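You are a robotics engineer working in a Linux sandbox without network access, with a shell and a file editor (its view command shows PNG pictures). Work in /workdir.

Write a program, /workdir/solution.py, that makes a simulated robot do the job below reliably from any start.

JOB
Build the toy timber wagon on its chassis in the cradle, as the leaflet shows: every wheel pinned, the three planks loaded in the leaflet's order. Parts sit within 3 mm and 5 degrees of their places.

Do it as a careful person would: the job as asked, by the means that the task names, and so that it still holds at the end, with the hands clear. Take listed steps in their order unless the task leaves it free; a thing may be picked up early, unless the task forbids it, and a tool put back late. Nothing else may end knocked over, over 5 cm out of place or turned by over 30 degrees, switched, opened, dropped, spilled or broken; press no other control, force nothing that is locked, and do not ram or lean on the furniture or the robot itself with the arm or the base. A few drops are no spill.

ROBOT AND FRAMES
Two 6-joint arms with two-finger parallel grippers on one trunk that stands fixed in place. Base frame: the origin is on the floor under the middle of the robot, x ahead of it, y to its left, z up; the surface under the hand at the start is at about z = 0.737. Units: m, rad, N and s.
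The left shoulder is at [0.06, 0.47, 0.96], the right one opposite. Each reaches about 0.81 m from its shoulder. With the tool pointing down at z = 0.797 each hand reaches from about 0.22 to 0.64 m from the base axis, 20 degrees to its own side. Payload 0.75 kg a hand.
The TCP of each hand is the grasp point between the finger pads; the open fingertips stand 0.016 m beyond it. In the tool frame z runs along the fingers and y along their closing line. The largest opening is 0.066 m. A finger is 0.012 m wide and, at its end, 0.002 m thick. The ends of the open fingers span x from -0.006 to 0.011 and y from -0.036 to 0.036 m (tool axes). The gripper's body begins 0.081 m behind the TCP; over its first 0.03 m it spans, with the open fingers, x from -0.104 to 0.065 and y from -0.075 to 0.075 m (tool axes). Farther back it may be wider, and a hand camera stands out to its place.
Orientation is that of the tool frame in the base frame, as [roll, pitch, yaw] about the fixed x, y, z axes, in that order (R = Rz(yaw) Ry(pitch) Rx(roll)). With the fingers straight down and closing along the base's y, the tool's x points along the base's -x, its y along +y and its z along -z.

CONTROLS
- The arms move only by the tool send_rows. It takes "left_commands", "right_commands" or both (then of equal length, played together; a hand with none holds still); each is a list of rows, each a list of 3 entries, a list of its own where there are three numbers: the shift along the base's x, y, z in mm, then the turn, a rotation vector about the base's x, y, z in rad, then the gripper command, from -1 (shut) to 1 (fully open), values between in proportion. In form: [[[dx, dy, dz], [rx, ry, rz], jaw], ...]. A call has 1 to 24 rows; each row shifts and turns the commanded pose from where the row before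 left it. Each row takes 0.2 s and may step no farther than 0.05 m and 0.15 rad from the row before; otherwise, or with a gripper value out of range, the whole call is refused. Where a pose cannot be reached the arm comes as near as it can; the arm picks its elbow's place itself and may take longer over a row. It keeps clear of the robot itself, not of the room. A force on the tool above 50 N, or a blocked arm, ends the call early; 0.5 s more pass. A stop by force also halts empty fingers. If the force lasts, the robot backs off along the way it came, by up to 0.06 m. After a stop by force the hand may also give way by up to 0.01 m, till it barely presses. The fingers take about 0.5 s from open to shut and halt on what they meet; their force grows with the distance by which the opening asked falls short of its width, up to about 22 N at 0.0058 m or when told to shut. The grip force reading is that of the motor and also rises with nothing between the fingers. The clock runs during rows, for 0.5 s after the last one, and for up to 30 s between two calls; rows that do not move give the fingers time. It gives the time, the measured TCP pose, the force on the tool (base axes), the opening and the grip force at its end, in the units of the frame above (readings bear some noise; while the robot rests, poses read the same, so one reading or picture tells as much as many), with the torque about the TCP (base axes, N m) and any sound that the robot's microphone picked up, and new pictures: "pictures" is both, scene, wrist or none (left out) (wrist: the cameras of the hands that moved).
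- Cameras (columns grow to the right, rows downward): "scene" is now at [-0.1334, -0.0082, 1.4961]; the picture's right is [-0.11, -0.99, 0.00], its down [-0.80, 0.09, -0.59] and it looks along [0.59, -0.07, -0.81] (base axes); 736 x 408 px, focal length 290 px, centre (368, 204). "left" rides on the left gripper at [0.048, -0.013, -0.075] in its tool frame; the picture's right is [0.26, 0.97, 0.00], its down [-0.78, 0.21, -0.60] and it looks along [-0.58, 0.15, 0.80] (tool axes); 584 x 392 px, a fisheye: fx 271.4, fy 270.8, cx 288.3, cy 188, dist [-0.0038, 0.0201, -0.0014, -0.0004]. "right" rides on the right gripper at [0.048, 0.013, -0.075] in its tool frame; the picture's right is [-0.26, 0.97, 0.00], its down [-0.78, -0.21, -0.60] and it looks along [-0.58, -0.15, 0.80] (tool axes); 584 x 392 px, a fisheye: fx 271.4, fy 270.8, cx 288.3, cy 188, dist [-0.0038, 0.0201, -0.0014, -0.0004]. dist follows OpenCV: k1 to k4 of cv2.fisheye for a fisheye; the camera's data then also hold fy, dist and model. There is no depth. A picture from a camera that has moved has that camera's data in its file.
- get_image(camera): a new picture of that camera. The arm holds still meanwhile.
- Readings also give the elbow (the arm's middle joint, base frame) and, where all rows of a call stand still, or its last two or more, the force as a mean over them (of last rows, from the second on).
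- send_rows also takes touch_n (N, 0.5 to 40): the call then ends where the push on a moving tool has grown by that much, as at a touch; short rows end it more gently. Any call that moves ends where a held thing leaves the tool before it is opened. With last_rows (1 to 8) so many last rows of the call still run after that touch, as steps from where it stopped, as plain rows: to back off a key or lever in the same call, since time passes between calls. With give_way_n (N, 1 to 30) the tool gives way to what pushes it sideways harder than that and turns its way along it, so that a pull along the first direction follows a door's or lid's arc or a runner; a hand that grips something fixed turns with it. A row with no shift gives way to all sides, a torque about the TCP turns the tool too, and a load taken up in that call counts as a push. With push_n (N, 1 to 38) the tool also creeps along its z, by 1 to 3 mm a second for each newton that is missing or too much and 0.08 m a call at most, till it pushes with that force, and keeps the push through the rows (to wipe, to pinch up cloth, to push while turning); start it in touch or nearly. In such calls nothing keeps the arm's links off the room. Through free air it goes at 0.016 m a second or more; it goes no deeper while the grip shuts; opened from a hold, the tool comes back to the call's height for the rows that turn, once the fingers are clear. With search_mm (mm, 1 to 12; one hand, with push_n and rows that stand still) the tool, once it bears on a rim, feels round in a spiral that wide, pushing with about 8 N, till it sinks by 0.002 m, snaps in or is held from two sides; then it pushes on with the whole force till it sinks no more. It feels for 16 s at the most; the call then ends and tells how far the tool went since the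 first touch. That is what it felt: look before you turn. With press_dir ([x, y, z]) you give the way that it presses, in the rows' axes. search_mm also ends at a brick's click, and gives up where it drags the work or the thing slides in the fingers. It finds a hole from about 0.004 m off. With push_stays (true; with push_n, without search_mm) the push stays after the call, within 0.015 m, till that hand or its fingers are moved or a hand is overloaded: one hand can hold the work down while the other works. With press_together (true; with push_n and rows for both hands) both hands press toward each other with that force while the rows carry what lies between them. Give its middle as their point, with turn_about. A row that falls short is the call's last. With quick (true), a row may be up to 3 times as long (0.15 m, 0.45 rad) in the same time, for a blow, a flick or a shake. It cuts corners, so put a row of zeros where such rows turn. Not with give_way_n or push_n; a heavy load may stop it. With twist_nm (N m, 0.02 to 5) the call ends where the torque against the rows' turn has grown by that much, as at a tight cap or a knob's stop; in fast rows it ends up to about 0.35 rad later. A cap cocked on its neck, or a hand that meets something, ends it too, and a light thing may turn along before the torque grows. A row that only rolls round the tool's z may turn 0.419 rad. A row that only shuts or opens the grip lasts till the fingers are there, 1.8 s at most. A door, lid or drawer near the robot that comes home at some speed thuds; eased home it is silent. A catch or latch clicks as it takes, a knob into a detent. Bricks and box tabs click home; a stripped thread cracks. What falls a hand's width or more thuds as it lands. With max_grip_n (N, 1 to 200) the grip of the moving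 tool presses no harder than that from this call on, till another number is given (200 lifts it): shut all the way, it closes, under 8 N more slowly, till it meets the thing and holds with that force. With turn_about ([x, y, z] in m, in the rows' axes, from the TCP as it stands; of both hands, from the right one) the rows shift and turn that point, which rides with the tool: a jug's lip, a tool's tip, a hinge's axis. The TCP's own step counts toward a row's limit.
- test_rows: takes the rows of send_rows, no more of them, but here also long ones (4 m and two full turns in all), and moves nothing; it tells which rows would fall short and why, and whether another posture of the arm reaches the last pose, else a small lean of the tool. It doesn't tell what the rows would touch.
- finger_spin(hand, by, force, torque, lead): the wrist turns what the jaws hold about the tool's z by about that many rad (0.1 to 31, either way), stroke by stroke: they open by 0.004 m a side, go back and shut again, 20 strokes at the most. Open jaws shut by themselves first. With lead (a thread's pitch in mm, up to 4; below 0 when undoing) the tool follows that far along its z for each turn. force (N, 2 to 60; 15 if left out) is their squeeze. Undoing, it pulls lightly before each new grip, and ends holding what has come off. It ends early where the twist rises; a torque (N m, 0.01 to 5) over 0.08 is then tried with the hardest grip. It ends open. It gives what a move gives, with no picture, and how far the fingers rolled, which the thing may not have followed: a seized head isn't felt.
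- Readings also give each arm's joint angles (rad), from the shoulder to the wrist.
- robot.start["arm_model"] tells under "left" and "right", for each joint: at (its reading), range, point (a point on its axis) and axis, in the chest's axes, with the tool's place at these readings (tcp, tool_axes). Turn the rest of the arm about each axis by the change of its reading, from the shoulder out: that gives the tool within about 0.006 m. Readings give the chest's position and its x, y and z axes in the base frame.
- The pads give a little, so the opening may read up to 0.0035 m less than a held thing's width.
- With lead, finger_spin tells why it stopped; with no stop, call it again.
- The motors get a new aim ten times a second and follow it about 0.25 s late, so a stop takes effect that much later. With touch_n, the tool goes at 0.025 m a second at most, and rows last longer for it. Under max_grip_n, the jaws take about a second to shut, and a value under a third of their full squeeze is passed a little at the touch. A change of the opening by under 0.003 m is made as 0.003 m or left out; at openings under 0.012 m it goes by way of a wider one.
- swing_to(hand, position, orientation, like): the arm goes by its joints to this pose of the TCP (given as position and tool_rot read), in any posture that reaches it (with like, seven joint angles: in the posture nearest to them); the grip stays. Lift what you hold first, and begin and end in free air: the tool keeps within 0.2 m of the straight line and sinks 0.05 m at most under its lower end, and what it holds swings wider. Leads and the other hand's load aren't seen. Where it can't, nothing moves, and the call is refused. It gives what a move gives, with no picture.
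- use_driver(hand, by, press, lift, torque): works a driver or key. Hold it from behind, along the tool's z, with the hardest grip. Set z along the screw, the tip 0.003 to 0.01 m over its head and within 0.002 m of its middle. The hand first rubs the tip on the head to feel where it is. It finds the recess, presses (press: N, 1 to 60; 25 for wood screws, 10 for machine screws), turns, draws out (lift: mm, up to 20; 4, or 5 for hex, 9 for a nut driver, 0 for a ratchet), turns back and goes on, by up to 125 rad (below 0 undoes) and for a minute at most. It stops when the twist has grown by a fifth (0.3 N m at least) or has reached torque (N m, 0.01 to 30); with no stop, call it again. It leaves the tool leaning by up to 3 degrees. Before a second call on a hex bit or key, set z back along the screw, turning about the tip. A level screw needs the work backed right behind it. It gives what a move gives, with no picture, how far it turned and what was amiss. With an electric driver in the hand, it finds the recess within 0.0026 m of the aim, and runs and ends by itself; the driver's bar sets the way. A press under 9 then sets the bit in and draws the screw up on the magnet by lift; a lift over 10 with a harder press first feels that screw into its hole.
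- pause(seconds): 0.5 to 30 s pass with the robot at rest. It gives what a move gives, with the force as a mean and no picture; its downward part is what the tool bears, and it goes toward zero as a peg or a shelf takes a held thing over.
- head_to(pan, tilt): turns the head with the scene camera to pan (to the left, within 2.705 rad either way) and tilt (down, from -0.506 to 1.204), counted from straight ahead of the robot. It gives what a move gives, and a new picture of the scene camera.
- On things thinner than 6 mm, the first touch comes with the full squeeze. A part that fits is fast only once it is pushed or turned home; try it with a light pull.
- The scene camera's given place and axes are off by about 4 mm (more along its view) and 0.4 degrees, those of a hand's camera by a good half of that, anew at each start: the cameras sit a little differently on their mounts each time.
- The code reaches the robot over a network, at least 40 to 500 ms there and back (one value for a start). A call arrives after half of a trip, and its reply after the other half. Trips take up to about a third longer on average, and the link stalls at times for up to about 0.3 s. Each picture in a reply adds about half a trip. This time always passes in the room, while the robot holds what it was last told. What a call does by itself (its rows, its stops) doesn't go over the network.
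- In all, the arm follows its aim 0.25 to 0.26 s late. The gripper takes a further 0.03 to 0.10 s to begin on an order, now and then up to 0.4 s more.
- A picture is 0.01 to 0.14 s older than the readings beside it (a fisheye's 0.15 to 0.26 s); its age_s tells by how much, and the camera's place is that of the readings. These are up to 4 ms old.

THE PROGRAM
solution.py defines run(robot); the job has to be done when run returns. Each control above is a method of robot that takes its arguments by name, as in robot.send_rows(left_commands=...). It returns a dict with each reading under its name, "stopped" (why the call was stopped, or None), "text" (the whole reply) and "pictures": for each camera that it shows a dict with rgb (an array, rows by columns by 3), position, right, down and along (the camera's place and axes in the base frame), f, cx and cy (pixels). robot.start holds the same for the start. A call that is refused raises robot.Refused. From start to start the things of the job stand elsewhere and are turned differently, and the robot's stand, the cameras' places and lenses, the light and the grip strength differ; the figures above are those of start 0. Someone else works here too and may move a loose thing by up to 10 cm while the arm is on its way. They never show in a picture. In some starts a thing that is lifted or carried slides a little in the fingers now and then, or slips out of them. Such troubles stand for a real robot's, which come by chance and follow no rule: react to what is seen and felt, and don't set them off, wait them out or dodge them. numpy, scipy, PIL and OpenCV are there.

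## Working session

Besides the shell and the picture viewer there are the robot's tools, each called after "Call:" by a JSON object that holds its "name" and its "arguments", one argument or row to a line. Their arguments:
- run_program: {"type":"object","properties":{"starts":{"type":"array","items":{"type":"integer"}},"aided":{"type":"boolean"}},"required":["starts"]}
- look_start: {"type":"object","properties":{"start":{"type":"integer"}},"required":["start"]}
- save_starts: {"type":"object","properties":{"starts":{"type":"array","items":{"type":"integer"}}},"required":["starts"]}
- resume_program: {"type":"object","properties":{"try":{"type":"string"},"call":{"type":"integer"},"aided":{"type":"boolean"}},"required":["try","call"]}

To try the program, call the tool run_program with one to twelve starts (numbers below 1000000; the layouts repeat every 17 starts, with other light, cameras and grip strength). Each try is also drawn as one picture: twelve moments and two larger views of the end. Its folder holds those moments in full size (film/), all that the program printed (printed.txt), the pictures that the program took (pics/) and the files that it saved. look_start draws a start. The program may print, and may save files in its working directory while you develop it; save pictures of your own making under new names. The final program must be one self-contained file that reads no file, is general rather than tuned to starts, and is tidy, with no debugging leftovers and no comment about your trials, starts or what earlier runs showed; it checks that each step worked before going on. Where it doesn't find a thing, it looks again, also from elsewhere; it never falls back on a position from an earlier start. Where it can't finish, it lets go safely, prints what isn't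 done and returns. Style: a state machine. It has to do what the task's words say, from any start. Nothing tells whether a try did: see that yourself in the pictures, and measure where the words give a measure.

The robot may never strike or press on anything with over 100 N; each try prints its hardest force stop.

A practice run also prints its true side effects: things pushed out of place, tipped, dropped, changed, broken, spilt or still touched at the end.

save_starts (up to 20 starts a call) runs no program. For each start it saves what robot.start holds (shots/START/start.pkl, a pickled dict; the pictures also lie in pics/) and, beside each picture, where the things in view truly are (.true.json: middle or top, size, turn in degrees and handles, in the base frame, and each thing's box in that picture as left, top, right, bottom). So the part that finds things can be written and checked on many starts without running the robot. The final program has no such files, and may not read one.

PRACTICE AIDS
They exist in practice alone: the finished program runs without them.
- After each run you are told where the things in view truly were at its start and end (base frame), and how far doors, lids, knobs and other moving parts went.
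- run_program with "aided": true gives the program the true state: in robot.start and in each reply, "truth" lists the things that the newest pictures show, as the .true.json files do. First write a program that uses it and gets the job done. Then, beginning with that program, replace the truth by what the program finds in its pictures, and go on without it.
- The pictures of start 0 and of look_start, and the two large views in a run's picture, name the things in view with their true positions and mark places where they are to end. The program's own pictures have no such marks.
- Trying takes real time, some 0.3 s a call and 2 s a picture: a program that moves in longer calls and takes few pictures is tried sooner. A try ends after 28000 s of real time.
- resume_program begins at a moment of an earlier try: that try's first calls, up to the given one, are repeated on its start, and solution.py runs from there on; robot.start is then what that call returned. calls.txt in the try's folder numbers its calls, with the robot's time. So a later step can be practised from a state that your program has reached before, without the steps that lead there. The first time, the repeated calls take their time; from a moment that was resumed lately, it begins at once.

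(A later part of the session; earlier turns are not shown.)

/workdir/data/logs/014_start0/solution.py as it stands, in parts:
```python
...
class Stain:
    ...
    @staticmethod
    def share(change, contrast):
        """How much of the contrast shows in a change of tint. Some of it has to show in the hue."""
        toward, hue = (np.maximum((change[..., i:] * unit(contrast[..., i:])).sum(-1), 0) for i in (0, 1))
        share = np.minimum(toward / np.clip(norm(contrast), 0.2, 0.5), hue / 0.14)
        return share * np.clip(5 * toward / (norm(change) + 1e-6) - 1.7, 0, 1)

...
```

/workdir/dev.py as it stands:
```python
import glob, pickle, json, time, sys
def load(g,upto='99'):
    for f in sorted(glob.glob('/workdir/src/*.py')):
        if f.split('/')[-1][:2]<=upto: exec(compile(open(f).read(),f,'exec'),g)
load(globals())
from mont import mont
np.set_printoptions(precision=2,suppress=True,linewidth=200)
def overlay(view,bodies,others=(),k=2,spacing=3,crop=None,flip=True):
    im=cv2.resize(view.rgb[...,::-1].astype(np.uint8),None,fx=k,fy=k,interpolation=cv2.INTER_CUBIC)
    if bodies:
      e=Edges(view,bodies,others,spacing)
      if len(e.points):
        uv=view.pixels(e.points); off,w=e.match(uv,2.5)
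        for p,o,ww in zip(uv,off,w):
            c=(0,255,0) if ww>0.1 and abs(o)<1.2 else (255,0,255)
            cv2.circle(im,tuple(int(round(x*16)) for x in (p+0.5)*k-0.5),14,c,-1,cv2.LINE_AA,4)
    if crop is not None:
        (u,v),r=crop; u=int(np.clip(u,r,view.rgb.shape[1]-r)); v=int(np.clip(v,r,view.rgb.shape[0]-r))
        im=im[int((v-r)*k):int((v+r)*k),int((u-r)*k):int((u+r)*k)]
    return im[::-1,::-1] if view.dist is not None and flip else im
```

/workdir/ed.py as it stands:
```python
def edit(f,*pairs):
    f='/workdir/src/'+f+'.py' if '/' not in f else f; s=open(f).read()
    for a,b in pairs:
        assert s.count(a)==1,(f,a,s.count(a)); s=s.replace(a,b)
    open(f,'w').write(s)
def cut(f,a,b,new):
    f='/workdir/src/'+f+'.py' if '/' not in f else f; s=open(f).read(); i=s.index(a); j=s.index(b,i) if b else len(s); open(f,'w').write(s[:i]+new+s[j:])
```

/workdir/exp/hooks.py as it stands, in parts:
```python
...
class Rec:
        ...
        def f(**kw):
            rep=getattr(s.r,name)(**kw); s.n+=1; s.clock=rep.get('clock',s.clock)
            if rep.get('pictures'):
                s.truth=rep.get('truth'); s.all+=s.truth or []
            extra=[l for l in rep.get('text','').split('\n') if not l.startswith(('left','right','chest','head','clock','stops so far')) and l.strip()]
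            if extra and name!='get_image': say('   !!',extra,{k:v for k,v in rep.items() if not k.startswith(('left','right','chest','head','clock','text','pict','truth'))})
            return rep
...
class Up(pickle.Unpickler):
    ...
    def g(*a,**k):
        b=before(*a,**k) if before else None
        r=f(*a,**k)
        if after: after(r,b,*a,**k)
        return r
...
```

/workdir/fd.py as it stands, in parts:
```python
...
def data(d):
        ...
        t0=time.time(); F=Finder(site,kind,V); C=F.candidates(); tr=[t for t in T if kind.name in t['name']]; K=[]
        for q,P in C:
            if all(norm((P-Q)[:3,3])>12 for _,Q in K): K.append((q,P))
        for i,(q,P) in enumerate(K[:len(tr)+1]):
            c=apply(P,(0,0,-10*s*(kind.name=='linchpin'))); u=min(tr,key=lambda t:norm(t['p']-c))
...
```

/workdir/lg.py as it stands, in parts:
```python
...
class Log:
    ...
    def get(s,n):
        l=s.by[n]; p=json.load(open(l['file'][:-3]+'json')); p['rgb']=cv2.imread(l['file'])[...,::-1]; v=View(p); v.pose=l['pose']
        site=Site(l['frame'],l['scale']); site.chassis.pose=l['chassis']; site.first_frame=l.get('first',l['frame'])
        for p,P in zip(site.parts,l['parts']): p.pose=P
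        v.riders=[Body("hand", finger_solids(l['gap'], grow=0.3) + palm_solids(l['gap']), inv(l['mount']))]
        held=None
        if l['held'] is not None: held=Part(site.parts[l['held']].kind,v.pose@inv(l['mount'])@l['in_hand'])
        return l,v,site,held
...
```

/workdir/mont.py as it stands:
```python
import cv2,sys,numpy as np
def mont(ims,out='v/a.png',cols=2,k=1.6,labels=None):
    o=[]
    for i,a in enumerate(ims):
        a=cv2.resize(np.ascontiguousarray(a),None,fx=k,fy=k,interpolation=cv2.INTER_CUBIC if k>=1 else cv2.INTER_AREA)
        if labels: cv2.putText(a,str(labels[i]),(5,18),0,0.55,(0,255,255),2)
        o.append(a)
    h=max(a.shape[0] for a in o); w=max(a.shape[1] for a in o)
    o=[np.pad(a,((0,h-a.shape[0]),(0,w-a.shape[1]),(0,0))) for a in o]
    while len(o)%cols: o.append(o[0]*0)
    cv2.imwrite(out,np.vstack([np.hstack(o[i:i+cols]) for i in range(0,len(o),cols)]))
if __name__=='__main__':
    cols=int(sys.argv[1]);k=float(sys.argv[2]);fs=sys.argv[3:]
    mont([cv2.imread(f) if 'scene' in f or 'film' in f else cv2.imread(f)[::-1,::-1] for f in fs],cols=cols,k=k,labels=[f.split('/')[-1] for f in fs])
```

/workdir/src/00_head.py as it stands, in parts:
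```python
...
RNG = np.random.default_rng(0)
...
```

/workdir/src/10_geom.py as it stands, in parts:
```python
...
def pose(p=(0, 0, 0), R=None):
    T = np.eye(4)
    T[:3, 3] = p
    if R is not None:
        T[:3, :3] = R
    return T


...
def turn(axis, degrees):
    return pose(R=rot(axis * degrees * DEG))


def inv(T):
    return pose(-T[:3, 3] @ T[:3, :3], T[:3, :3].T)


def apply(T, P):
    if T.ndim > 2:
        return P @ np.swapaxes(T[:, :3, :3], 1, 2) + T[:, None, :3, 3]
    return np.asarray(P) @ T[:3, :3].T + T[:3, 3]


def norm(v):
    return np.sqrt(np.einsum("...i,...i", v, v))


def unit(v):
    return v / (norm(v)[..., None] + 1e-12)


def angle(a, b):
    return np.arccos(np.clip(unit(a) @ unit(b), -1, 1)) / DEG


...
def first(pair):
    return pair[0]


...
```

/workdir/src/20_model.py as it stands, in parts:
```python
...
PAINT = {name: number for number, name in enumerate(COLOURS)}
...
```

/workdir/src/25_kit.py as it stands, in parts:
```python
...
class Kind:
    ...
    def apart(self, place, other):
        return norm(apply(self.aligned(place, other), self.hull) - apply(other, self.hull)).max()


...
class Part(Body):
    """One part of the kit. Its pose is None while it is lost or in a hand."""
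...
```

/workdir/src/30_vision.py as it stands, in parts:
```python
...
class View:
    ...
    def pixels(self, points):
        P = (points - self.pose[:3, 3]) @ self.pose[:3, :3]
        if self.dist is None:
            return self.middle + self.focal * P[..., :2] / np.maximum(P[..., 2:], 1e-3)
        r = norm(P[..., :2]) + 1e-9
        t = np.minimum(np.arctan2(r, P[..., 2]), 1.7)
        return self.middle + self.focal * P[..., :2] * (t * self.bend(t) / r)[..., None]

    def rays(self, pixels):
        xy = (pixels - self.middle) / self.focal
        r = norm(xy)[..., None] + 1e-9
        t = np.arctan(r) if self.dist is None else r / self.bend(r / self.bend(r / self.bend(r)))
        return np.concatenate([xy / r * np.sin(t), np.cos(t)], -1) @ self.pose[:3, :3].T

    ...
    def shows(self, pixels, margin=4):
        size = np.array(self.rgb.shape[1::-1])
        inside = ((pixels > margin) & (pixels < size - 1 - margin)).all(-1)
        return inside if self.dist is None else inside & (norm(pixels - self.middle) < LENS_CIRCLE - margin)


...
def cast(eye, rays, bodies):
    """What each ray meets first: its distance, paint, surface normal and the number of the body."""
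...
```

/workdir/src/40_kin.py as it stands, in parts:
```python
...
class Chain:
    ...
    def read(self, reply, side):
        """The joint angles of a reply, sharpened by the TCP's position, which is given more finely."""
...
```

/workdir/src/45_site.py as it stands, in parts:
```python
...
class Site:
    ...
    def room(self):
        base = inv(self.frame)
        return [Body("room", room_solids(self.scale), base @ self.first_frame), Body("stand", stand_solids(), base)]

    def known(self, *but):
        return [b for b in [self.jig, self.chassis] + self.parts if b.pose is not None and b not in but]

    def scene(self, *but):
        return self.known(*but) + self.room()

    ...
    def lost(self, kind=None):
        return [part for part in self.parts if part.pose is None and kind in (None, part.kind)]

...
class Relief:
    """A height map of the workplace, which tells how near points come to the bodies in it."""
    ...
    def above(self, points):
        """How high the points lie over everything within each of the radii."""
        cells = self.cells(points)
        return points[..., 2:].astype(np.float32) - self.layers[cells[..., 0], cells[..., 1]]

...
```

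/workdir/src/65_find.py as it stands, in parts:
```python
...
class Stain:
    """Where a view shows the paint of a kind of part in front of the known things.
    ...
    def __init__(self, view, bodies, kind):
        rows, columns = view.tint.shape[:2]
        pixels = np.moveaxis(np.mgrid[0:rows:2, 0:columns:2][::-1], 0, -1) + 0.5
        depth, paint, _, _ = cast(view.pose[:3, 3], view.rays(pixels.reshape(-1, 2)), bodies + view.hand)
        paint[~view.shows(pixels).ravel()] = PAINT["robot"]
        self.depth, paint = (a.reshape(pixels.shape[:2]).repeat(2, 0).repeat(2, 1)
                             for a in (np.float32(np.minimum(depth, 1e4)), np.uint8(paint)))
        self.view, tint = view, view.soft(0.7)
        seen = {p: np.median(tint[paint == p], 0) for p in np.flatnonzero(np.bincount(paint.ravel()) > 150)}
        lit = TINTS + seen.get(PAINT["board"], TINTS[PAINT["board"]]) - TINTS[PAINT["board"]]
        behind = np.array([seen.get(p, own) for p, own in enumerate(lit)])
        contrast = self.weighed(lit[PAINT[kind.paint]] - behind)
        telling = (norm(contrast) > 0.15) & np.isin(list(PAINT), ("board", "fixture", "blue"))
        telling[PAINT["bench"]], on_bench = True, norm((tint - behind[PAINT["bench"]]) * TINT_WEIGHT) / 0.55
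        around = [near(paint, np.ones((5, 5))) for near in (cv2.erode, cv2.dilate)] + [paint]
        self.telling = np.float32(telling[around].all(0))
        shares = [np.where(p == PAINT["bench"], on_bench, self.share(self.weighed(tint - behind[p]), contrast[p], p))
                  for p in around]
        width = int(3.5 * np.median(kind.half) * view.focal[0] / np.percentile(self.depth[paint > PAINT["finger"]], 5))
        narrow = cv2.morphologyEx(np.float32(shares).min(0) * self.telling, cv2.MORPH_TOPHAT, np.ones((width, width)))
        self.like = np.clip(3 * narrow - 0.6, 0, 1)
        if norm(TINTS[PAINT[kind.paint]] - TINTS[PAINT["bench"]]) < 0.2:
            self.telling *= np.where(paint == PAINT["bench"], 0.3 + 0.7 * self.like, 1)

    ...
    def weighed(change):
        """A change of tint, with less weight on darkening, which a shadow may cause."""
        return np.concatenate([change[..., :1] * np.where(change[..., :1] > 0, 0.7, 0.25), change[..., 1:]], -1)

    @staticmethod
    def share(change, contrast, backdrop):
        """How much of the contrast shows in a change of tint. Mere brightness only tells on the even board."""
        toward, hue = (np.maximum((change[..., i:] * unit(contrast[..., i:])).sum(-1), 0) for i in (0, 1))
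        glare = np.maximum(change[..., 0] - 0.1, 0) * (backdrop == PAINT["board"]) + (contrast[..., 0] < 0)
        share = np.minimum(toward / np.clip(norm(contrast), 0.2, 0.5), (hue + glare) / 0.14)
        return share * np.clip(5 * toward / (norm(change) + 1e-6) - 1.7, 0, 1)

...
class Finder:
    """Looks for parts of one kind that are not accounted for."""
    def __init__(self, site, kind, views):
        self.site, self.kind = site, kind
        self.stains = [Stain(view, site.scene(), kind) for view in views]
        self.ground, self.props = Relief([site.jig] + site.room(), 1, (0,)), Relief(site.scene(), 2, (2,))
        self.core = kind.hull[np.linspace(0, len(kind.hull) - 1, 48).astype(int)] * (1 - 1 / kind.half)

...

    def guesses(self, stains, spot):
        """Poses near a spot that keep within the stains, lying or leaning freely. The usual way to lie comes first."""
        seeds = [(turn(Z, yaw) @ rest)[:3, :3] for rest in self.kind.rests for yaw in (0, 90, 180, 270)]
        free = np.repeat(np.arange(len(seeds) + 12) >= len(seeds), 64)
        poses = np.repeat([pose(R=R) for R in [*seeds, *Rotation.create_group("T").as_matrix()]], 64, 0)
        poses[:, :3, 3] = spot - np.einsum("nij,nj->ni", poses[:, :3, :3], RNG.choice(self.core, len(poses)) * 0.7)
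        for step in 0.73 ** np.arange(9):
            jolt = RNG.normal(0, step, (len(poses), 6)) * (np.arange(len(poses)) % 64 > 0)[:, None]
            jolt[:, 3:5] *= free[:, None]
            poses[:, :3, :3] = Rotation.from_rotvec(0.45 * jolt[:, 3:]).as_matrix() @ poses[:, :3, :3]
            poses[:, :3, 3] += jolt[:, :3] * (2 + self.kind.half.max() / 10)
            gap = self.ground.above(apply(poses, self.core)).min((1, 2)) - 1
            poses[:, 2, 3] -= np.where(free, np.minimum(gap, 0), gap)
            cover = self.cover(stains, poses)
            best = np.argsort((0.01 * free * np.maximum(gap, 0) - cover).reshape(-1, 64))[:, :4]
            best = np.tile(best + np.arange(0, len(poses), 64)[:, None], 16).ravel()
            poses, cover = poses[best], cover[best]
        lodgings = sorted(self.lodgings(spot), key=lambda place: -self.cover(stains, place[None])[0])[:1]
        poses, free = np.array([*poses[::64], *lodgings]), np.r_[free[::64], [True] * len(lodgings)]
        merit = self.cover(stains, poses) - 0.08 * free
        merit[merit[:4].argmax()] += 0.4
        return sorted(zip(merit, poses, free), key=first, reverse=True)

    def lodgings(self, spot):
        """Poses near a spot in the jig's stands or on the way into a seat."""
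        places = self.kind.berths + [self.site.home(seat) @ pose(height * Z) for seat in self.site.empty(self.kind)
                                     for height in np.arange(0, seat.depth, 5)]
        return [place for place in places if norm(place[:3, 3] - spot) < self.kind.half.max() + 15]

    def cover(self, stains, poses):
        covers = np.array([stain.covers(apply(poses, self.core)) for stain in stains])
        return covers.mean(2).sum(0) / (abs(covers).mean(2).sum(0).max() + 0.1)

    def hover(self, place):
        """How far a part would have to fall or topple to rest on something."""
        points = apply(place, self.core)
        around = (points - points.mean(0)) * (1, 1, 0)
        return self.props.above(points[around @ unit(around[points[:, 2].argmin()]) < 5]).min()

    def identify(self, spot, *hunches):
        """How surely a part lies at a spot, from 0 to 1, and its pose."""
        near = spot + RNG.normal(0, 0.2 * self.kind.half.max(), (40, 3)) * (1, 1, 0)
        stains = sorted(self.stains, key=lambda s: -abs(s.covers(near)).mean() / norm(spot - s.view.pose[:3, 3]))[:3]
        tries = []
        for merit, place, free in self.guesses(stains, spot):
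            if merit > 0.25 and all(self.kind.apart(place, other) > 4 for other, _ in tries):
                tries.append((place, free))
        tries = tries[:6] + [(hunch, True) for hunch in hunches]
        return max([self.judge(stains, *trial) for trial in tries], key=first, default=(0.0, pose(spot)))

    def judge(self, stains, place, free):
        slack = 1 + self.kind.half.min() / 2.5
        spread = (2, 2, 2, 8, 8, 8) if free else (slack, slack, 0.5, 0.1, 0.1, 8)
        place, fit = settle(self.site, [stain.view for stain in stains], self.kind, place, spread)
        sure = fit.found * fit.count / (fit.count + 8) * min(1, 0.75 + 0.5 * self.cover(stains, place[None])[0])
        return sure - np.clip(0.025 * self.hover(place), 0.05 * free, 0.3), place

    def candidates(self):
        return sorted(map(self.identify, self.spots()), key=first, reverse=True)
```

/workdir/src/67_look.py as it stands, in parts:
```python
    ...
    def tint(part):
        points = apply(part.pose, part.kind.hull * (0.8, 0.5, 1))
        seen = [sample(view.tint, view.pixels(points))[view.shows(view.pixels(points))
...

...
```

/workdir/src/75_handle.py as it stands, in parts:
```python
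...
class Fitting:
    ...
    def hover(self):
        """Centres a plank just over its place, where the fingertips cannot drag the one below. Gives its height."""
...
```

View /workdir/v/a.png

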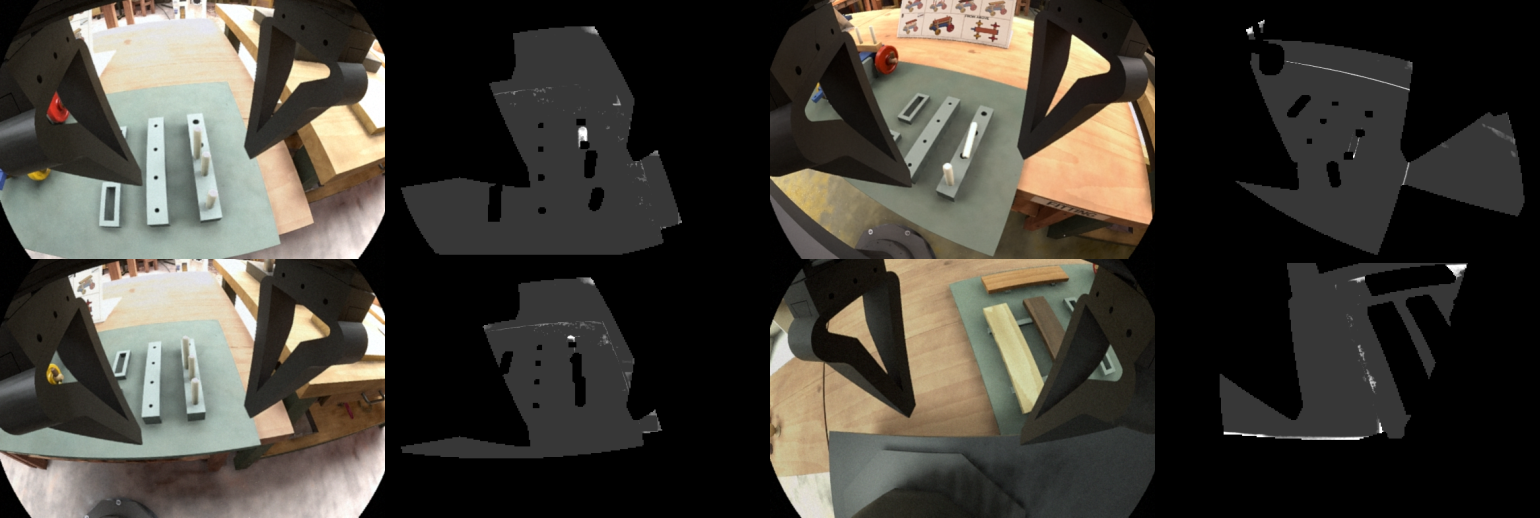

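```bash
cd /workdir && mkdir -p old && cp -r src old/src018 && cat ed.py && cat > e.py <<'E'
from ed import *
edit('65_find',
("""        depth, paint, _, _ = cast(view.pose[:3, 3], view.rays(pixels.reshape(-1, 2)), bodies + view.hand)
        paint[~view.shows(pixels).ravel()] = PAINT["robot"]
        self.depth, paint = (a.reshape(pixels.shape[:2]).repeat(2, 0).repeat(2, 1)
                             for a in (np.float32(np.minimum(depth, 1e4)), np.uint8(paint)))
""","""        depth, paint, normal, _ = cast(view.pose[:3, 3], view.rays(pixels.reshape(-1, 2)), bodies + view.hand)
        paint[~view.shows(pixels).ravel()] = PAINT["robot"]
        self.depth, paint, top = (a.reshape(pixels.shape[:2]).repeat(2, 0).repeat(2, 1)
                                  for a in (np.float32(np.minimum(depth, 1e4)), np.uint8(paint), normal[:, 2] > 0.5))
"""),
("""np.median(tint[paint == p], 0) for p in np.flatnonzero(np.bincount(paint.ravel()) > 150)}""","""np.median(tint[top & (paint == p)], 0) for p in np.flatnonzero(np.bincount(paint[top]) > 150)}"""),
("""        shares = [np.where(p == PAINT["bench"], on_bench, self.share(self.weighed(tint - behind[p]), contrast[p], p))""",
"""        shares = [np.where(p == PAINT["bench"], on_bench, self.share(self.weighed(tint - behind[p]), contrast[p]))"""),
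("""    def share(change, contrast, backdrop):
        \"\"\"How much of the contrast shows in a change of tint. Mere brightness only tells on the even board.\"\"\"""",
"""    def share(change, contrast):
        \"\"\"How much of the contrast shows in a change of tint. A slight change of brightness alone does not tell.\"\"\""""),
(""" - 0.1, 0) * (backdrop == PAINT["board"]) + """,""" - 0.1, 0) + """),
("""        self.ground, self.props = Relief([site.jig] + site.room(), 1, (0,)), Relief(site.scene(), 2, (2,))
""","""        bench = site.room()[:1]
        self.ground, self.props = Relief([site.jig] + bench, 1, (0,)), Relief(site.known() + bench, 2, (2,))
"""),
("""        for step in 0.73 ** np.arange(9):
""","""        ray = spot - stains[0].view.pose[:3, 3]
        floors = spot[2] - self.ground.above(spot + RNG.normal(0, 10, (len(poses), 3)) * (1, 1, 0))[:, 0]
        poses[:, :3, 3] += np.outer(floors - apply(poses, self.core)[..., 2].min(1), ray / ray[2])
        for step in 0.73 ** np.arange(9):
"""))
E
python3 e.py; time python3 sb.py '018*' stake
```

```text
def edit(f,*pairs):
    f='/workdir/src/'+f+'.py' if '/' not in f else f; s=open(f).read()
    for a,b in pairs:
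        assert s.count(a)==1,(f,a,s.count(a)); s=s.replace(a,b)
    open(f,'w').write(s)
def cut(f,a,b,new):
    f='/workdir/src/'+f+'.py' if '/' not in f else f; s=open(f).read(); i=s.index(a); j=s.index(b,i) if b else len(s); open(f,'w').write(s[:i]+new+s[j:])
018_start51 stake 485:0.77 487:0.80 489:0.77 491:0.73 493:0.71 495:0.79 505:0.00 508:0.00 533:0.77 535:0.73 537:0.82 539:0.75
018_start51 stake FALSE 489:0.61[-64,-323,27] 497:0.58[-40,-320,27] 501:0.77[-39,-322,27] 501:0.61[-35,-327,24] 535:0.47[-20,-316,27] 537:0.60[-61,-322,27]
018_start52 stake 532:0.56 534:0.63 536:0.00 539:0.00 541:0.00 543:0.00 545:0.63 547:0.46 550:0.00 553:0.00 555:0.00 557:0.00
018_start52 stake FALSE 541:0.52[-6,-270,54] 543:0.47[-7,-276,53] 553:0.53[238,-117,0] 555:0.56[0,-260,30] 563:0.62[8,-279,24]
018_start53 stake 519:0.00 521:0.00 527:0.21 531:0.00 537:0.00
018_start53 stake FALSE 521:0.62[36,-323,25] 523:0.45[18,-335,52] 552:0.50[-138,464,19] 556:0.63[-140,501,19] 556:0.61[-106,616,19] 556:0.60[-106,616,19] 556:0.59[-98,647,19] 558:0.62[-100,643,-7] 558:0.56[-115,333,30] 558:0.47[-175,465,-7] 560:0.53[-146,436,17] 611:0.68[-104,645,-7]
018_start56 stake 510:0.49 512:0.51 514:0.65 517:0.00
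018_start56 stake FALSE 517:0.52[28,-306,10]
018_start58 stake 451:0.00 453:0.00 453:0.00 456:0.00 458:0.00 460:0.00 460:0.00 462:0.00 462:0.42 464:0.00 464:0.42 466:0.00
018_start58 stake FALSE 451:0.47[12,-338,52] 453:0.48[-4,-346,39] 456:0.60[3,-335,45] 458:0.54[4,-364,31] 460:0.48[0,-377,31] 499:0.46[-11,-350,49] 501:0.72[0,-335,44]
real	1m12.060s
user	1m38.748s
sys	0m2.183s
```

```bash
cd /workdir && cat > t46.py <<'E'
from lg import *
ims=[]
for a in sys.argv[1:]:
    r,k,n=a.split(':'); g=Log('data/logs/'+r)
    for n in n.split(','):
        l,v,site,held=g.get(int(n)); kind=next(p.kind for p in site.parts if k in p.name)
        T=[(apply(inv(site.frame),np.array(t['centre'])*1000),t) for t in l['truth'] or [] if 'centre' in t and all(w in t['name'] for w in kind.name.split())]
        T=[(t,u) for t,u in T if all(norm(t-p.pose[:3,3])>9 for p in site.parts if p.kind is kind and p.pose is not None)]
        print(r,n,[(t.round(),u['tilt']) for t,u in T])
        st=Stain(v,site.scene(),kind); c=v.pixels(T[0][0]).astype(int); c=np.clip(c,60,(524,332)); sl=np.s_[c[1]-60:c[1]+60,c[0]-60:c[0]+60]
        ims+= [v.rgb[sl][::-1,::-1,::-1].astype(np.uint8), cv2.cvtColor(np.uint8(st.like*200+st.telling*55)[sl][::-1,::-1],cv2.COLOR_GRAY2BGR)]
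mont(ims,cols=8,k=1.5)
E
python3 t46.py 018_start52:stake:532,536,539,553 018_start58:stake:451,453,456,460 018_start53:stake:519,521,523,527 018_start56:stake:510,512,514,517
```

```text
018_start52 532 [(array([  -0., -290.,   21.]), 52)]
018_start52 536 [(array([  -0., -290.,   21.]), 52)]
018_start52 539 [(array([  -0., -290.,   21.]), 52)]
018_start52 553 [(array([  -0., -290.,   21.]), 52)]
018_start58 451 [(array([-103., -334.,   38.]), 0), (array([ -16., -334.,   38.]), 0), (array([  -4., -380.,    4.]), 90)]
018_start58 453 [(array([-103., -334.,   38.]), 0), (array([ -16., -334.,   38.]), 0), (array([  -4., -380.,    4.]), 90)]
018_start58 456 [(array([-103., -334.,   38.]), 0), (array([ -16., -334.,   38.]), 0), (array([  -4., -380.,    4.]), 90)]
018_start58 460 [(array([-103., -334.,   38.]), 0), (array([ -16., -334.,   38.]), 0), (array([  -4., -380.,    4.]), 90)]
018_start53 519 [(array([ -44., -321.,   55.]), 0)]
018_start53 521 [(array([ -44., -321.,   55.]), 0)]
018_start53 523 [(array([ -44., -321.,   55.]), 0)]
018_start53 527 [(array([ -44., -321.,   55.]), 0)]
018_start56 510 [(array([   8., -292.,   29.]), 89)]
018_start56 512 [(array([   8., -292.,   29.]), 89)]
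018_start56 514 [(array([   8., -292.,   29.]), 89)]
018_start56 517 [(array([   8., -292.,   29.]), 89)]
```

View /workdir/v/a.png

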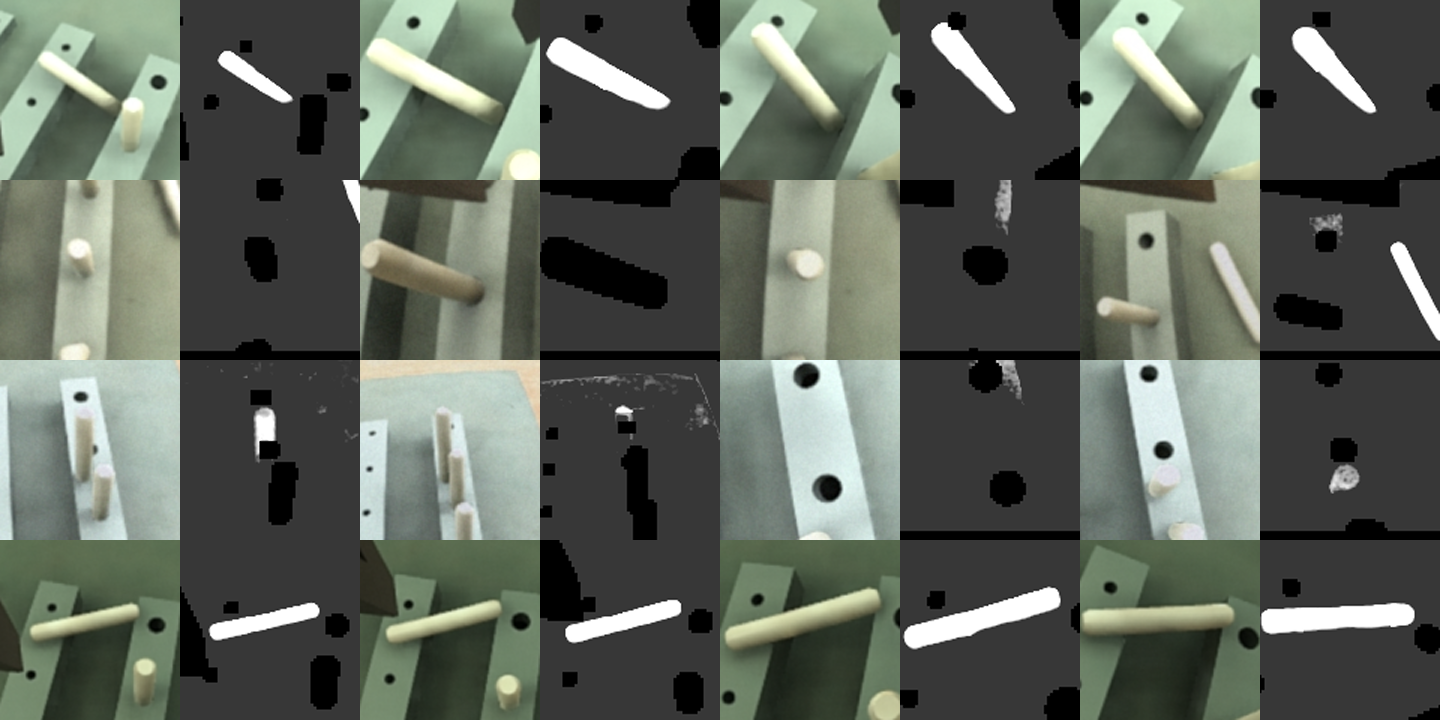

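```bash
cd /workdir && cat > sb.py <<'E'
# search benchmark: pictures taken while a part was lost. sb.py glob [kind]
import os
os.environ['OMP_NUM_THREADS']=os.environ['OPENBLAS_NUM_THREADS']='1'
from lg import *
import re,collections
cv2.setNumThreads(1)
def cases(d):
    g=Log(d); st=None
    for line in open(d+'/dev.txt'):
        w=line.split()
        if len(w)>2 and w[1]=='==': st=w[2]
        if st=='search' and len(w)>1 and w[1]=='look_at' and int(w[0]) in g.by and 'file' in g.by[int(w[0])]: yield g,int(w[0])
def one(d):
  R=collections.defaultdict(list); seen=collections.Counter(); last={}
  for g,n in cases(d):
    l,v,site,held=g.get(n)
    for kind in dict.fromkeys(p.kind for p in site.lost()):
        if len(sys.argv)>2 and sys.argv[2] not in kind.name: continue
        cen=lambda P:apply(P,(0,0,-10*site.scale*(kind.name=='linchpin')))
        T=[(apply(inv(site.frame),np.array(t['centre'])*1000),t['tilt']) for t in l['truth'] or [] if 'centre' in t and all(w in t['name'] for w in kind.name.split())]
        T=[(t,a) for t,a in T if t[2]>-30 and all(norm(t-cen(p.pose))>15 for p in site.parts if p.kind is kind and p.pose is not None)]
        T=[(t,a) for t,a in T if v.shows(v.pixels(t),15) and norm(t-v.pose[:3,3])<380 and cast(v.pose[:3,3],unit(t-v.pose[:3,3])[None],site.scene()+v.hand)[0][0]>norm(t-v.pose[:3,3])-6]
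        key=(kind.name,)+tuple(np.round(T[0][0]/15)) if T else kind.name; seen[key]+=1
        if seen[key]>(8 if T else 5): continue
        C=[(q,cen(P)) for q,P in Finder(site,kind,[v]).candidates()]
        for t,a in T:
            R[kind.name,1].append(max([q for q,c in C if norm(c-t)<35],default=0))
            if key in last:
                q,P=Finder(site,kind,[v,last[key]]).identify(t+RNG.normal(0,4,3)); f=lambda a:min(a%90,90-a%90) if 'bol' in kind.name else min(a,180-a)
                R[kind.name,2].append(q if norm(cen(P)-t)<14 and abs(f(angle(P[:3,2],Z))-f(a))<12 else -q)
            last[key]=v
        R[kind.name,'F']+=[q for q,c in C if q>.45 and all(norm(c-t)>35 for t,_ in T)]
  return d,R
if __name__=='__main__':
  import multiprocessing
  A=collections.defaultdict(list)
  for d,R in multiprocessing.Pool(2).map(one,[d for d in sorted(glob.glob('data/logs/'+sys.argv[1])) if os.path.exists(d+'/log.pkl')],1):
    for k in dict.fromkeys(k for k,_ in R):
        if os.environ.get('V'): print(d[-11:],k,*[str(j)+': '+' '.join('%d'%(100*q) for q in R[k,j]) for j in (1,2,'F')],sep=' | ')
        for j in (1,2,'F'): A[k,j]+=R[k,j]
  for k in dict.fromkeys(k for k,_ in A):
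    a,b=np.array(A[k,1]),np.array(A[k,2]); print('%-12s one %d/%d  two %d (>.55: %d) wrong %d /%d  false %d'%(k,(a>.45).sum(),len(a),(b>.65).sum(),(b>.55).sum(),(b<-.6).sum(),len(b),len(A[k,'F'])))
E
head -20 dev.py | cut -c1-200; time python3 sb.py '01[78]*'
```

```text
import glob, pickle, json, time, sys
def load(g,upto='99'):
    for f in sorted(glob.glob('/workdir/src/*.py')):
        if f.split('/')[-1][:2]<=upto: exec(compile(open(f).read(),f,'exec'),g)
load(globals())
from mont import mont
np.set_printoptions(precision=2,suppress=True,linewidth=200)
def overlay(view,bodies,others=(),k=2,spacing=3,crop=None,flip=True):
    im=cv2.resize(view.rgb[...,::-1].astype(np.uint8),None,fx=k,fy=k,interpolation=cv2.INTER_CUBIC)
    if bodies:
      e=Edges(view,bodies,others,spacing)
      if len(e.points):
        uv=view.pixels(e.points); off,w=e.match(uv,2.5)
        for p,o,ww in zip(uv,off,w):
            c=(0,255,0) if ww>0.1 and abs(o)<1.2 else (255,0,255)
            cv2.circle(im,tuple(int(round(x*16)) for x in (p+0.5)*k-0.5),14,c,-1,cv2.LINE_AA,4)
    if crop is not None:
        (u,v),r=crop; u=int(np.clip(u,r,view.rgb.shape[1]-r)); v=int(np.clip(v,r,view.rgb.shape[0]-r))
        im=im[int((v-r)*k):int((v+r)*k),int((u-r)*k):int((u+r)*k)]
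    return im[::-1,::-1] if view.dist is not None and flip else im
dark plank   one 0/3  two 1 (>.55: 1) wrong 1 /2  false 1
linchpin     one 16/16  two 10 (>.55: 10) wrong 0 /10  false 9
stake        one 27/52  two 15 (>.55: 18) wrong 2 /44  false 13
small wheel  one 14/15  two 10 (>.55: 10) wrong 0 /10  false 0
large wheel  one 13/15  two 9 (>.55: 10) wrong 0 /10  false 0
bolster      one 12/12  two 8 (>.55: 8) wrong 0 /8  false 1
real	1m51.673s
user	2m55.881s
sys	0m5.760s
```

```bash
cd /workdir && cat > e.py <<'E'
from ed import *
cut('65_find','    def guesses(self, stains, spot):','    def lodgings(self, spot):','''    def guesses(self, stains, spot):
        """Poses near a spot that fill the stains, lying or leaning freely. The usual way to lie comes first."""
        seeds = [(turn(Z, yaw) @ rest)[:3, :3] for rest in self.kind.rests for yaw in (0, 90, 180, 270)]
        free = np.repeat(np.arange(len(seeds) + 12) >= len(seeds), 64)
        poses = np.repeat([pose(R=R) for R in [*seeds, *Rotation.create_group("T").as_matrix()]], 64, 0)
        poses[:, :3, 3] = spot - np.einsum("nij,nj->ni", poses[:, :3, :3], RNG.choice(self.core, len(poses)) * 0.7)
        ray = spot - stains[0].view.pose[:3, 3]
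        floors = spot[2] - self.ground.above(spot + RNG.normal(0, 10, (len(poses), 3)) * (1, 1, 0))[:, 0]
        poses[:, :3, 3] += np.outer(floors - apply(poses, self.core)[..., 2].min(1), ray / ray[2])
        for step in 0.8 ** np.arange(13):
            jolt = RNG.normal(0, step, (len(poses), 6)) * (np.arange(len(poses)) % 64 > 0)[:, None]
            jolt[:, 3:5] *= free[:, None]
            poses[:, :3, :3] = Rotation.from_rotvec(0.45 * jolt[:, 3:]).as_matrix() @ poses[:, :3, :3]
            poses[:, :3, 3] += jolt[:, :3] * (2 + self.kind.half.max() / 10)
            gap = self.ground.above(apply(poses, self.core)).min((1, 2)) - 1
            poses[:, 2, 3] -= np.where(free, np.minimum(gap, 0), gap)
            best = np.argsort(-self.merit(stains, poses).reshape(-1, 64))[:, :4]
            poses = poses[np.tile(best + np.arange(0, len(poses), 64)[:, None], 16).ravel()]
        merit = self.merit(stains, poses[::64]) - 0.08 * free[::64]
        merit[merit[:4].argmax()] += 0.4
        lodgings = [(self.cover(stains, place[None])[0], place, True) for place in self.lodgings(spot)]
        return sorted([*zip(merit, poses[::64], free[::64]), *sorted(lodgings, key=first)[-1:]], key=first)[::-1]

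''')
cut('65_find','    def hover(self, place):','    def identify(self','''    def hover(self, poses):
        """How far a part in these poses would have to fall or topple to rest on something."""
        points = apply(poses, self.core)
        around, gaps = (points - points.mean(1, keepdims=True))[..., :2], self.props.above(points)[..., 0]
        contact = unit(around[np.arange(len(poses)), gaps.argmin(1)])
        return np.where(np.einsum("npi,ni->np", around, contact) < 5, gaps, np.inf).min(1).clip(0)

    def merit(self, stains, poses):
        """A pose explains the stains the better, the broader the side that it shows within them."""
        rays = unit(poses[:, None, :3, 3] - [stain.view.pose[:3, 3] for stain in stains]) @ poses[:, :3, :3]
        breadth = norm(rays * self.kind.half.min() / self.kind.half).mean(1)
        return self.cover(stains, poses) * np.sqrt(breadth) - 0.015 * self.hover(poses)

''')
edit('65_find',("self.hover(place), 0.05","self.hover(place[None])[0], 0.05"))
E
python3 e.py; time V=1 python3 sb.py '01[78]*' | grep -v 'linchpin |\|bolster |'
```

```text
017_start30 | dark plank | 1: 94 94 94 | 2: 96 95 | F: 
018_start51 | stake | 1: 77 77 77 71 70 75 85 85 | 2: -64 85 82 -44 82 89 90 | F: 57 76 76
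018_start52 | small wheel | 1: 84 81 83 | 2: 83 81 | F: 
018_start52 | stake | 1: 62 62 36 56 58 40 61 46 74 45 73 | 2: -44 -50 -6 45 -61 38 -59 85 82 | F: 65
018_start53 | large wheel | 1: 89 85 86 | 2: 88 88 | F: 
018_start53 | stake | 1: 39 0 0 48 0 0 55 0 | 2: -15 -6 -14 -26 -16 -10 -6 | F: 45 45
018_start54 | small wheel | 1: 63 79 82 | 2: 83 83 | F: 
018_start55 | small wheel | 1: 84 84 84 87 83 82 | 2: 85 85 86 85 | F: 
018_start56 | large wheel | 1: 81 81 83 | 2: 83 83 | F: 
018_start56 | stake | 1: 73 58 0 70 | 2: 78 78 76 | F: 51
018_start57 | large wheel | 1: 89 83 87 90 89 83 89 82 85 | 2: 88 87 91 87 89 87 | F: 
018_start58 | small wheel | 1: 85 84 83 | 2: 86 86 | F: 
018_start58 | stake | 1: 59 78 0 46 44 43 42 60 44 37 56 56 63 0 74 26 33 52 51 65 71 | 2: 71 68 51 71 71 43 61 -47 -63 -46 -78 77 67 -27 -39 -11 68 80 | F: 46 45 54
dark plank   one 3/3  two 2 (>.55: 2) wrong 0 /2  false 0
linchpin     one 16/16  two 10 (>.55: 10) wrong 0 /10  false 7
stake        one 34/52  two 18 (>.55: 19) wrong 4 /44  false 10
small wheel  one 15/15  two 10 (>.55: 10) wrong 0 /10  false 0
large wheel  one 15/15  two 10 (>.55: 10) wrong 0 /10  false 0
bolster      one 12/12  two 8 (>.55: 8) wrong 0 /8  false 0
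real	2m6.601s
user	3m22.125s
sys	0m4.569s
```

```bash
cd /workdir && cat > t47.py <<'E'
from lg import *
np.set_printoptions(precision=1)
ims=[]
for a in sys.argv[1:]:
    r,k,ns,sp=a.split(':'); g=Log('data/logs/'+r); V=[g.get(int(n)) for n in ns.split(',')]; site=V[-1][2]; kind=next(p.kind for p in site.parts if k in p.name); V=[v[1] for v in V]
    F=Finder(site,kind,V); spot=np.array(eval(sp),float); print(a)
    G=F.guesses(F.stains,spot); T=[]
    for m,P,fr in G:
        if all(kind.apart(P,Q)>4 for Q in T) and len(T)<6:
            T.append(P); q,P2=F.judge(F.stains,P,fr); print('  m %.2f cov %.2f hov %.0f'%(m,F.cover(F.stains,P[None])[0],F.hover(P[None])[0]),fr,P[:3,3].round(),int(angle(P[:3,2],Z)),'-> %.2f'%q,P2[:3,3].round(),int(angle(P2[:3,2],Z)))
    q,P=F.identify(spot)
    ims+=[overlay(v,[Part(kind,P)],site.scene(),k=1.6,crop=(v.pixels(spot),70)) for v in V]
mont(ims,cols=6,k=1)
E
python3 t47.py 018_start52:stake:536,539:0,-290,21 018_start53:stake:519,527:-44,-321,55 018_start58:stake:462,464:-4,-380,4
```

```text
018_start52:stake:536,539:0,-290,21
  m 0.73 cov 0.57 hov 1 False [  -7. -302.   28.] 90 -> 0.17 [  -3. -300.   28.] 89
  m 0.28 cov 0.62 hov 1 True [  -9. -301.   31.] 96 -> 0.15 [  -9. -299.   30.] 93
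  m 0.28 cov 0.62 hov 8 True [   1. -285.   26.] 37 -> 0.61 [  -0. -287.   22.] 50
  m 0.26 cov 0.60 hov 1 True [ -11. -300.   32.] 82 -> 0.14 [ -11. -298.   30.] 86
  m 0.24 cov 0.59 hov 1 True [  -9. -300.   35.] 103 -> -0.08 [  -6. -300.   37.] 104
  m 0.19 cov 0.42 hov 2 True [  -1. -282.   27.] 146 -> 0.32 [  -0. -285.   24.] 135
018_start53:stake:519,527:-44,-321,55
  m 0.34 cov -0.07 hov 1 False [ -43. -324.   28.] 90 -> 0.19 [ -43. -317.   28.] 89
  m 0.03 cov 0.08 hov 1 False [ -43. -319.   54.] 0 -> 0.56 [ -43. -319.   54.] 0
  m 0.03 cov 0.54 hov 2 True [ -35. -321.   53.] 17 -> 0.22 [ -35. -316.   54.] 10
  m 0.02 cov 0.32 hov 1 True [ -42. -321.   54.] 173 -> 0.51 [ -43. -319.   54.] 179
  m 0.01 cov 0.40 hov 0 True [ -68. -320.   65.] 13 -> 0.14 [ -70. -323.   65.] 6
  m 0.00 cov 0.37 hov 0 True [ -65. -321.   66.] 170 -> 0.20 [ -67. -324.   65.] 176
018_start58:stake:462,464:-4,-380,4
  m 0.92 cov 0.56 hov 1 False [ -10. -377.    5.] 90 -> 0.48 [ -12. -376.    5.] 90
  m 0.66 cov 0.91 hov 6 True [ -13. -376.   10.] 82 -> 0.47 [ -13. -375.    7.] 85
  m 0.24 cov 0.60 hov 3 True [ -37. -384.   33.] 10 -> 0.02 [ -37. -384.   33.] 11
  m 0.21 cov 0.56 hov 2 True [ -32. -391.   32.] 13 -> 0.05 [ -33. -391.   32.] 9
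  m 0.16 cov 0.44 hov 1 True [ -10. -352.   18.] 63 -> 0.13 [  -8. -351.   19.] 64
  m 0.09 cov 0.12 hov 1 False [  -4. -392.    5.] 90 -> 0.14 [  -6. -388.    5.] 89
```

View /workdir/v/a.png

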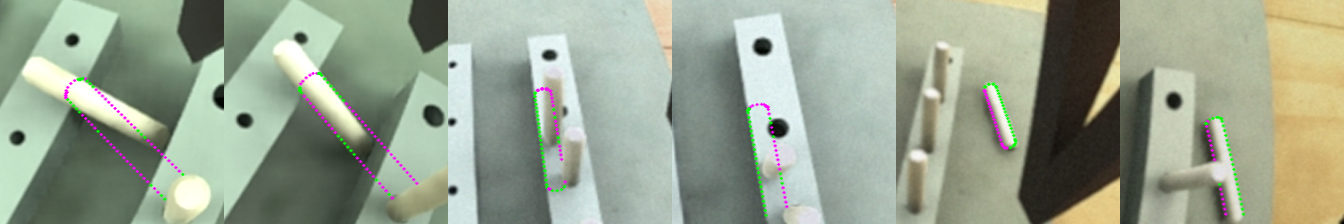

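```bash
cd /workdir && cat > e.py <<'E'
from ed import *
edit('65_find',("(1 - 1 / kind.half)","(1 - 1.7 / kind.half)"),(".min((1, 2)) - 1\n",".min((1, 2)) - 1.7\n"),
("np.inf).min(1).clip(0)","np.inf).min(1).clip(1.7) - 1.7"),
("""        for merit, place, free in self.guesses(stains, spot):
            if merit > 0.25 and all(""","""        for _, place, free in self.guesses(stains, spot):
            if all("""),
("""        tries = tries[:6] + [(hunch, True) for hunch in hunches]
        return max([self.judge(stains, *trial) for trial in tries], key=first, default=(0.0, pose(spot)))
""","""        tries = tries[:3 + 3 * len(stains)] + [(hunch, True) for hunch in hunches]
        best = max([self.judge(stains, *trial) for trial in tries], key=first)
        return max(best, self.judge(stains, best[1], True), key=first)
"""))
E
python3 e.py; time V=1 python3 sb.py '01[78]*' | grep -v 'linchpin |\|bolster |\|wheel |'
```

```text
017_start30 | dark plank | 1: 96 90 95 | 2: 98 97 | F: 
018_start51 | stake | 1: 79 68 79 72 78 81 49 63 | 2: 86 87 84 83 84 87 92 | F: 60 78 72
018_start52 | stake | 1: 67 72 45 58 55 62 59 46 76 85 76 | 2: -53 -60 61 64 -64 51 56 87 85 | F: 53
018_start53 | stake | 1: 40 0 20 53 0 0 0 0 | 2: 39 50 88 60 -25 62 54 | F: 54 49 66 65 49
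018_start56 | stake | 1: 74 75 72 71 | 2: 81 80 77 | F: 
018_start58 | stake | 1: 60 80 49 52 81 48 48 68 49 49 59 59 64 41 74 73 29 62 52 69 66 | 2: 75 72 58 73 74 56 70 -46 -61 77 65 82 -80 78 62 73 74 76 | F: 45 46 49 57
dark plank   one 3/3  two 2 (>.55: 2) wrong 0 /2  false 0
linchpin     one 15/16  two 10 (>.55: 10) wrong 0 /10  false 14
stake        one 43/52  two 25 (>.55: 33) wrong 4 /44  false 13
small wheel  one 15/15  two 10 (>.55: 10) wrong 0 /10  false 0
large wheel  one 15/15  two 10 (>.55: 10) wrong 0 /10  false 0
bolster      one 12/12  two 8 (>.55: 8) wrong 0 /8  false 0
real	2m29.256s
user	3m56.371s
sys	0m5.624s
```

```bash
cd /workdir && sed -i "s#glob.glob('/workdir/src/\*.py')#glob.glob(__import__('os').environ.get('SRC','/workdir/src')+'/*.py')#" dev.py && cat > fb.py <<'E'
# survey finder benchmark
import os
os.environ['OMP_NUM_THREADS']=os.environ['OPENBLAS_NUM_THREADS']='1'
from fd import *
cv2.setNumThreads(1)
def one(d):
    site,V,T=data(d); s=site.scale; out=[]
    for kind in (site.parts[7].kind,site.parts[-1].kind):
        F=Finder(site,kind,V); C=F.candidates(); tr=[t for t in T if kind.name in t['name']]; cen=lambda P:apply(P,(0,0,-10*s*(kind.name=='linchpin')))
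        best=[max([(q,P) for q,P in C if norm(cen(P)-t['p'])<20],key=first,default=(0,None)) for t in tr]
        out.append(([b[0] for b in best],[q for q,P in C if q>.45 and all(norm(cen(P)-t['p'])>=20 for t in tr)]))
        for p,(q,P) in zip([p for p in site.parts if p.kind is kind],best): p.pose=P
    return out
import multiprocessing
D=sorted(glob.glob('data/logs/01[678]*')); R=multiprocessing.Pool(2).map(one,D,1)
for k in (0,1):
    a=np.concatenate([r[k][0] for r in R]); f=np.concatenate([r[k][1] for r in R]); print('bol pin'.split()[k],len(a),'lowest',np.sort(a)[:8],'median %.2f'%np.median(a),'false',len(f),np.sort(f)[::-1][:8])
E
time SRC=/workdir/old/src018 python3 fb.py; time python3 fb.py
```

```text
bol 36 lowest [0.746 0.766 0.828 0.852 0.858 0.862 0.867 0.871] median 0.92 false 5 [0.513 0.506 0.502 0.499 0.499]
pin 72 lowest [0.55  0.644 0.696 0.763 0.772 0.779 0.781 0.781] median 0.87 false 4 [0.553 0.529 0.509 0.45 ]
bol 36 lowest [0.763 0.853 0.861 0.877 0.881 0.887 0.903 0.916] median 0.94 false 11 [0.79  0.781 0.62  0.604 0.526 0.514 0.508 0.507]
pin 72 lowest [0.776 0.786 0.786 0.79  0.8   0.802 0.807 0.807] median 0.89 false 3 [0.587 0.556 0.454]
real	2m3.853s
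user	3m39.471s
sys	0m8.028s

real	3m23.132s
user	6m2.226s
sys	0m7.312s
```

```bash
cd /workdir && python3 - <<'E'
s=open('fb.py').read()
s=s.replace("        for p,(q,P) in zip([p for p","        for q,P in C:\n            if q>.58 and all(norm(cen(P)-t['p'])>=20 for t in tr): print(d,kind.name,'%.2f'%q,P[:3,3].round(),P[2,:3].round(1),[t['p'].round() for t in tr])\n        for p,(q,P) in zip([p for p")
s=s.replace("for kind in (site.parts[7].kind,site.parts[-1].kind):","for kind in (site.parts[7].kind,site.parts[-1].kind)[:int(os.environ.get('K',2))]:").replace("for k in (0,1):","for k in range(len(R[0])):")
open('fb.py','w').write(s)
E
K=1 python3 fb.py
```

```text
data/logs/017_start16 bolster 0.62 [-189.  110.   -1.] [ 0.  1. -0.] [array([-139.,  126.,   11.]), array([ 122., -211.,   11.])]
bol 36 lowest [0.763 0.877 0.881 0.892 0.899 0.906 0.916 0.916] median 0.94 false 11 [0.62  0.578 0.533 0.509 0.507 0.498 0.478 0.469]
```

```bash
cd /workdir && sed -i 's/^def one(d):/def one(d):\n    RNG.bit_generator.state=np.random.default_rng(int(os.environ.get("SEED",0))).bit_generator.state/' fb.py && for s in 1 2 3 4; do SEED=$s K=1 python3 fb.py | sed 's/array//g' | cut -c1-150; done
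```

```text
data/logs/017_start22 bolster 0.76 [-188.  -81.   -1.] [0. 1. 0.] [([-27., 139.,  10.]), ([-164., -303.,   10.])]
bol 36 lowest [0.767 0.826 0.877 0.892 0.894 0.906 0.913 0.914] median 0.94 false 7 [0.759 0.567 0.542 0.529 0.515 0.506 0.47 ]
data/logs/017_start22 bolster 0.64 [-191.  -71.   -1.] [ 0.  -1.  -0.2] [([-27., 139.,  10.]), ([-164., -303.,   10.])]
data/logs/017_start40 bolster 0.71 [-189. -358.    8.] [ 0.1 -1.   0.2] [([-59., 132.,  10.]), ([-112., -108.,   10.])]
bol 36 lowest [0.823 0.853 0.859 0.877 0.892 0.895 0.906 0.914] median 0.94 false 12 [0.711 0.64  0.563 0.56  0.54  0.54  0.515 0.507]
data/logs/017_start46 bolster 0.65 [-186. -121.   -2.] [ 0.  -1.  -0.2] [([-147.,   83.,    7.]), ([-60., 143.,   7.])]
bol 36 lowest [0.813 0.882 0.892 0.894 0.899 0.906 0.909 0.913] median 0.94 false 10 [0.648 0.577 0.574 0.565 0.522 0.514 0.505 0.493]
data/logs/017_start22 bolster 0.82 [-189.  -63.   27.] [ 0.9  0.5 -0. ] [([-27., 139.,  10.]), ([-164., -303.,   10.])]
data/logs/017_start16 bolster 0.59 [-190.   89.    9.] [-0.3 -1.   0.2] [([-139.,  126.,   11.]), ([ 122., -211.,   11.])]
data/logs/018_start58 bolster 0.65 [-191.  -96.   -3.] [ 0.1 -1.   0.2] [([-129.,  126.,    8.]), ([-148., -198.,    8.])]
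bol 36 lowest [0.769 0.875 0.875 0.877 0.899 0.906 0.912 0.915] median 0.95 false 9 [0.817 0.646 0.588 0.545 0.511 0.51  0.508 0.506]
```

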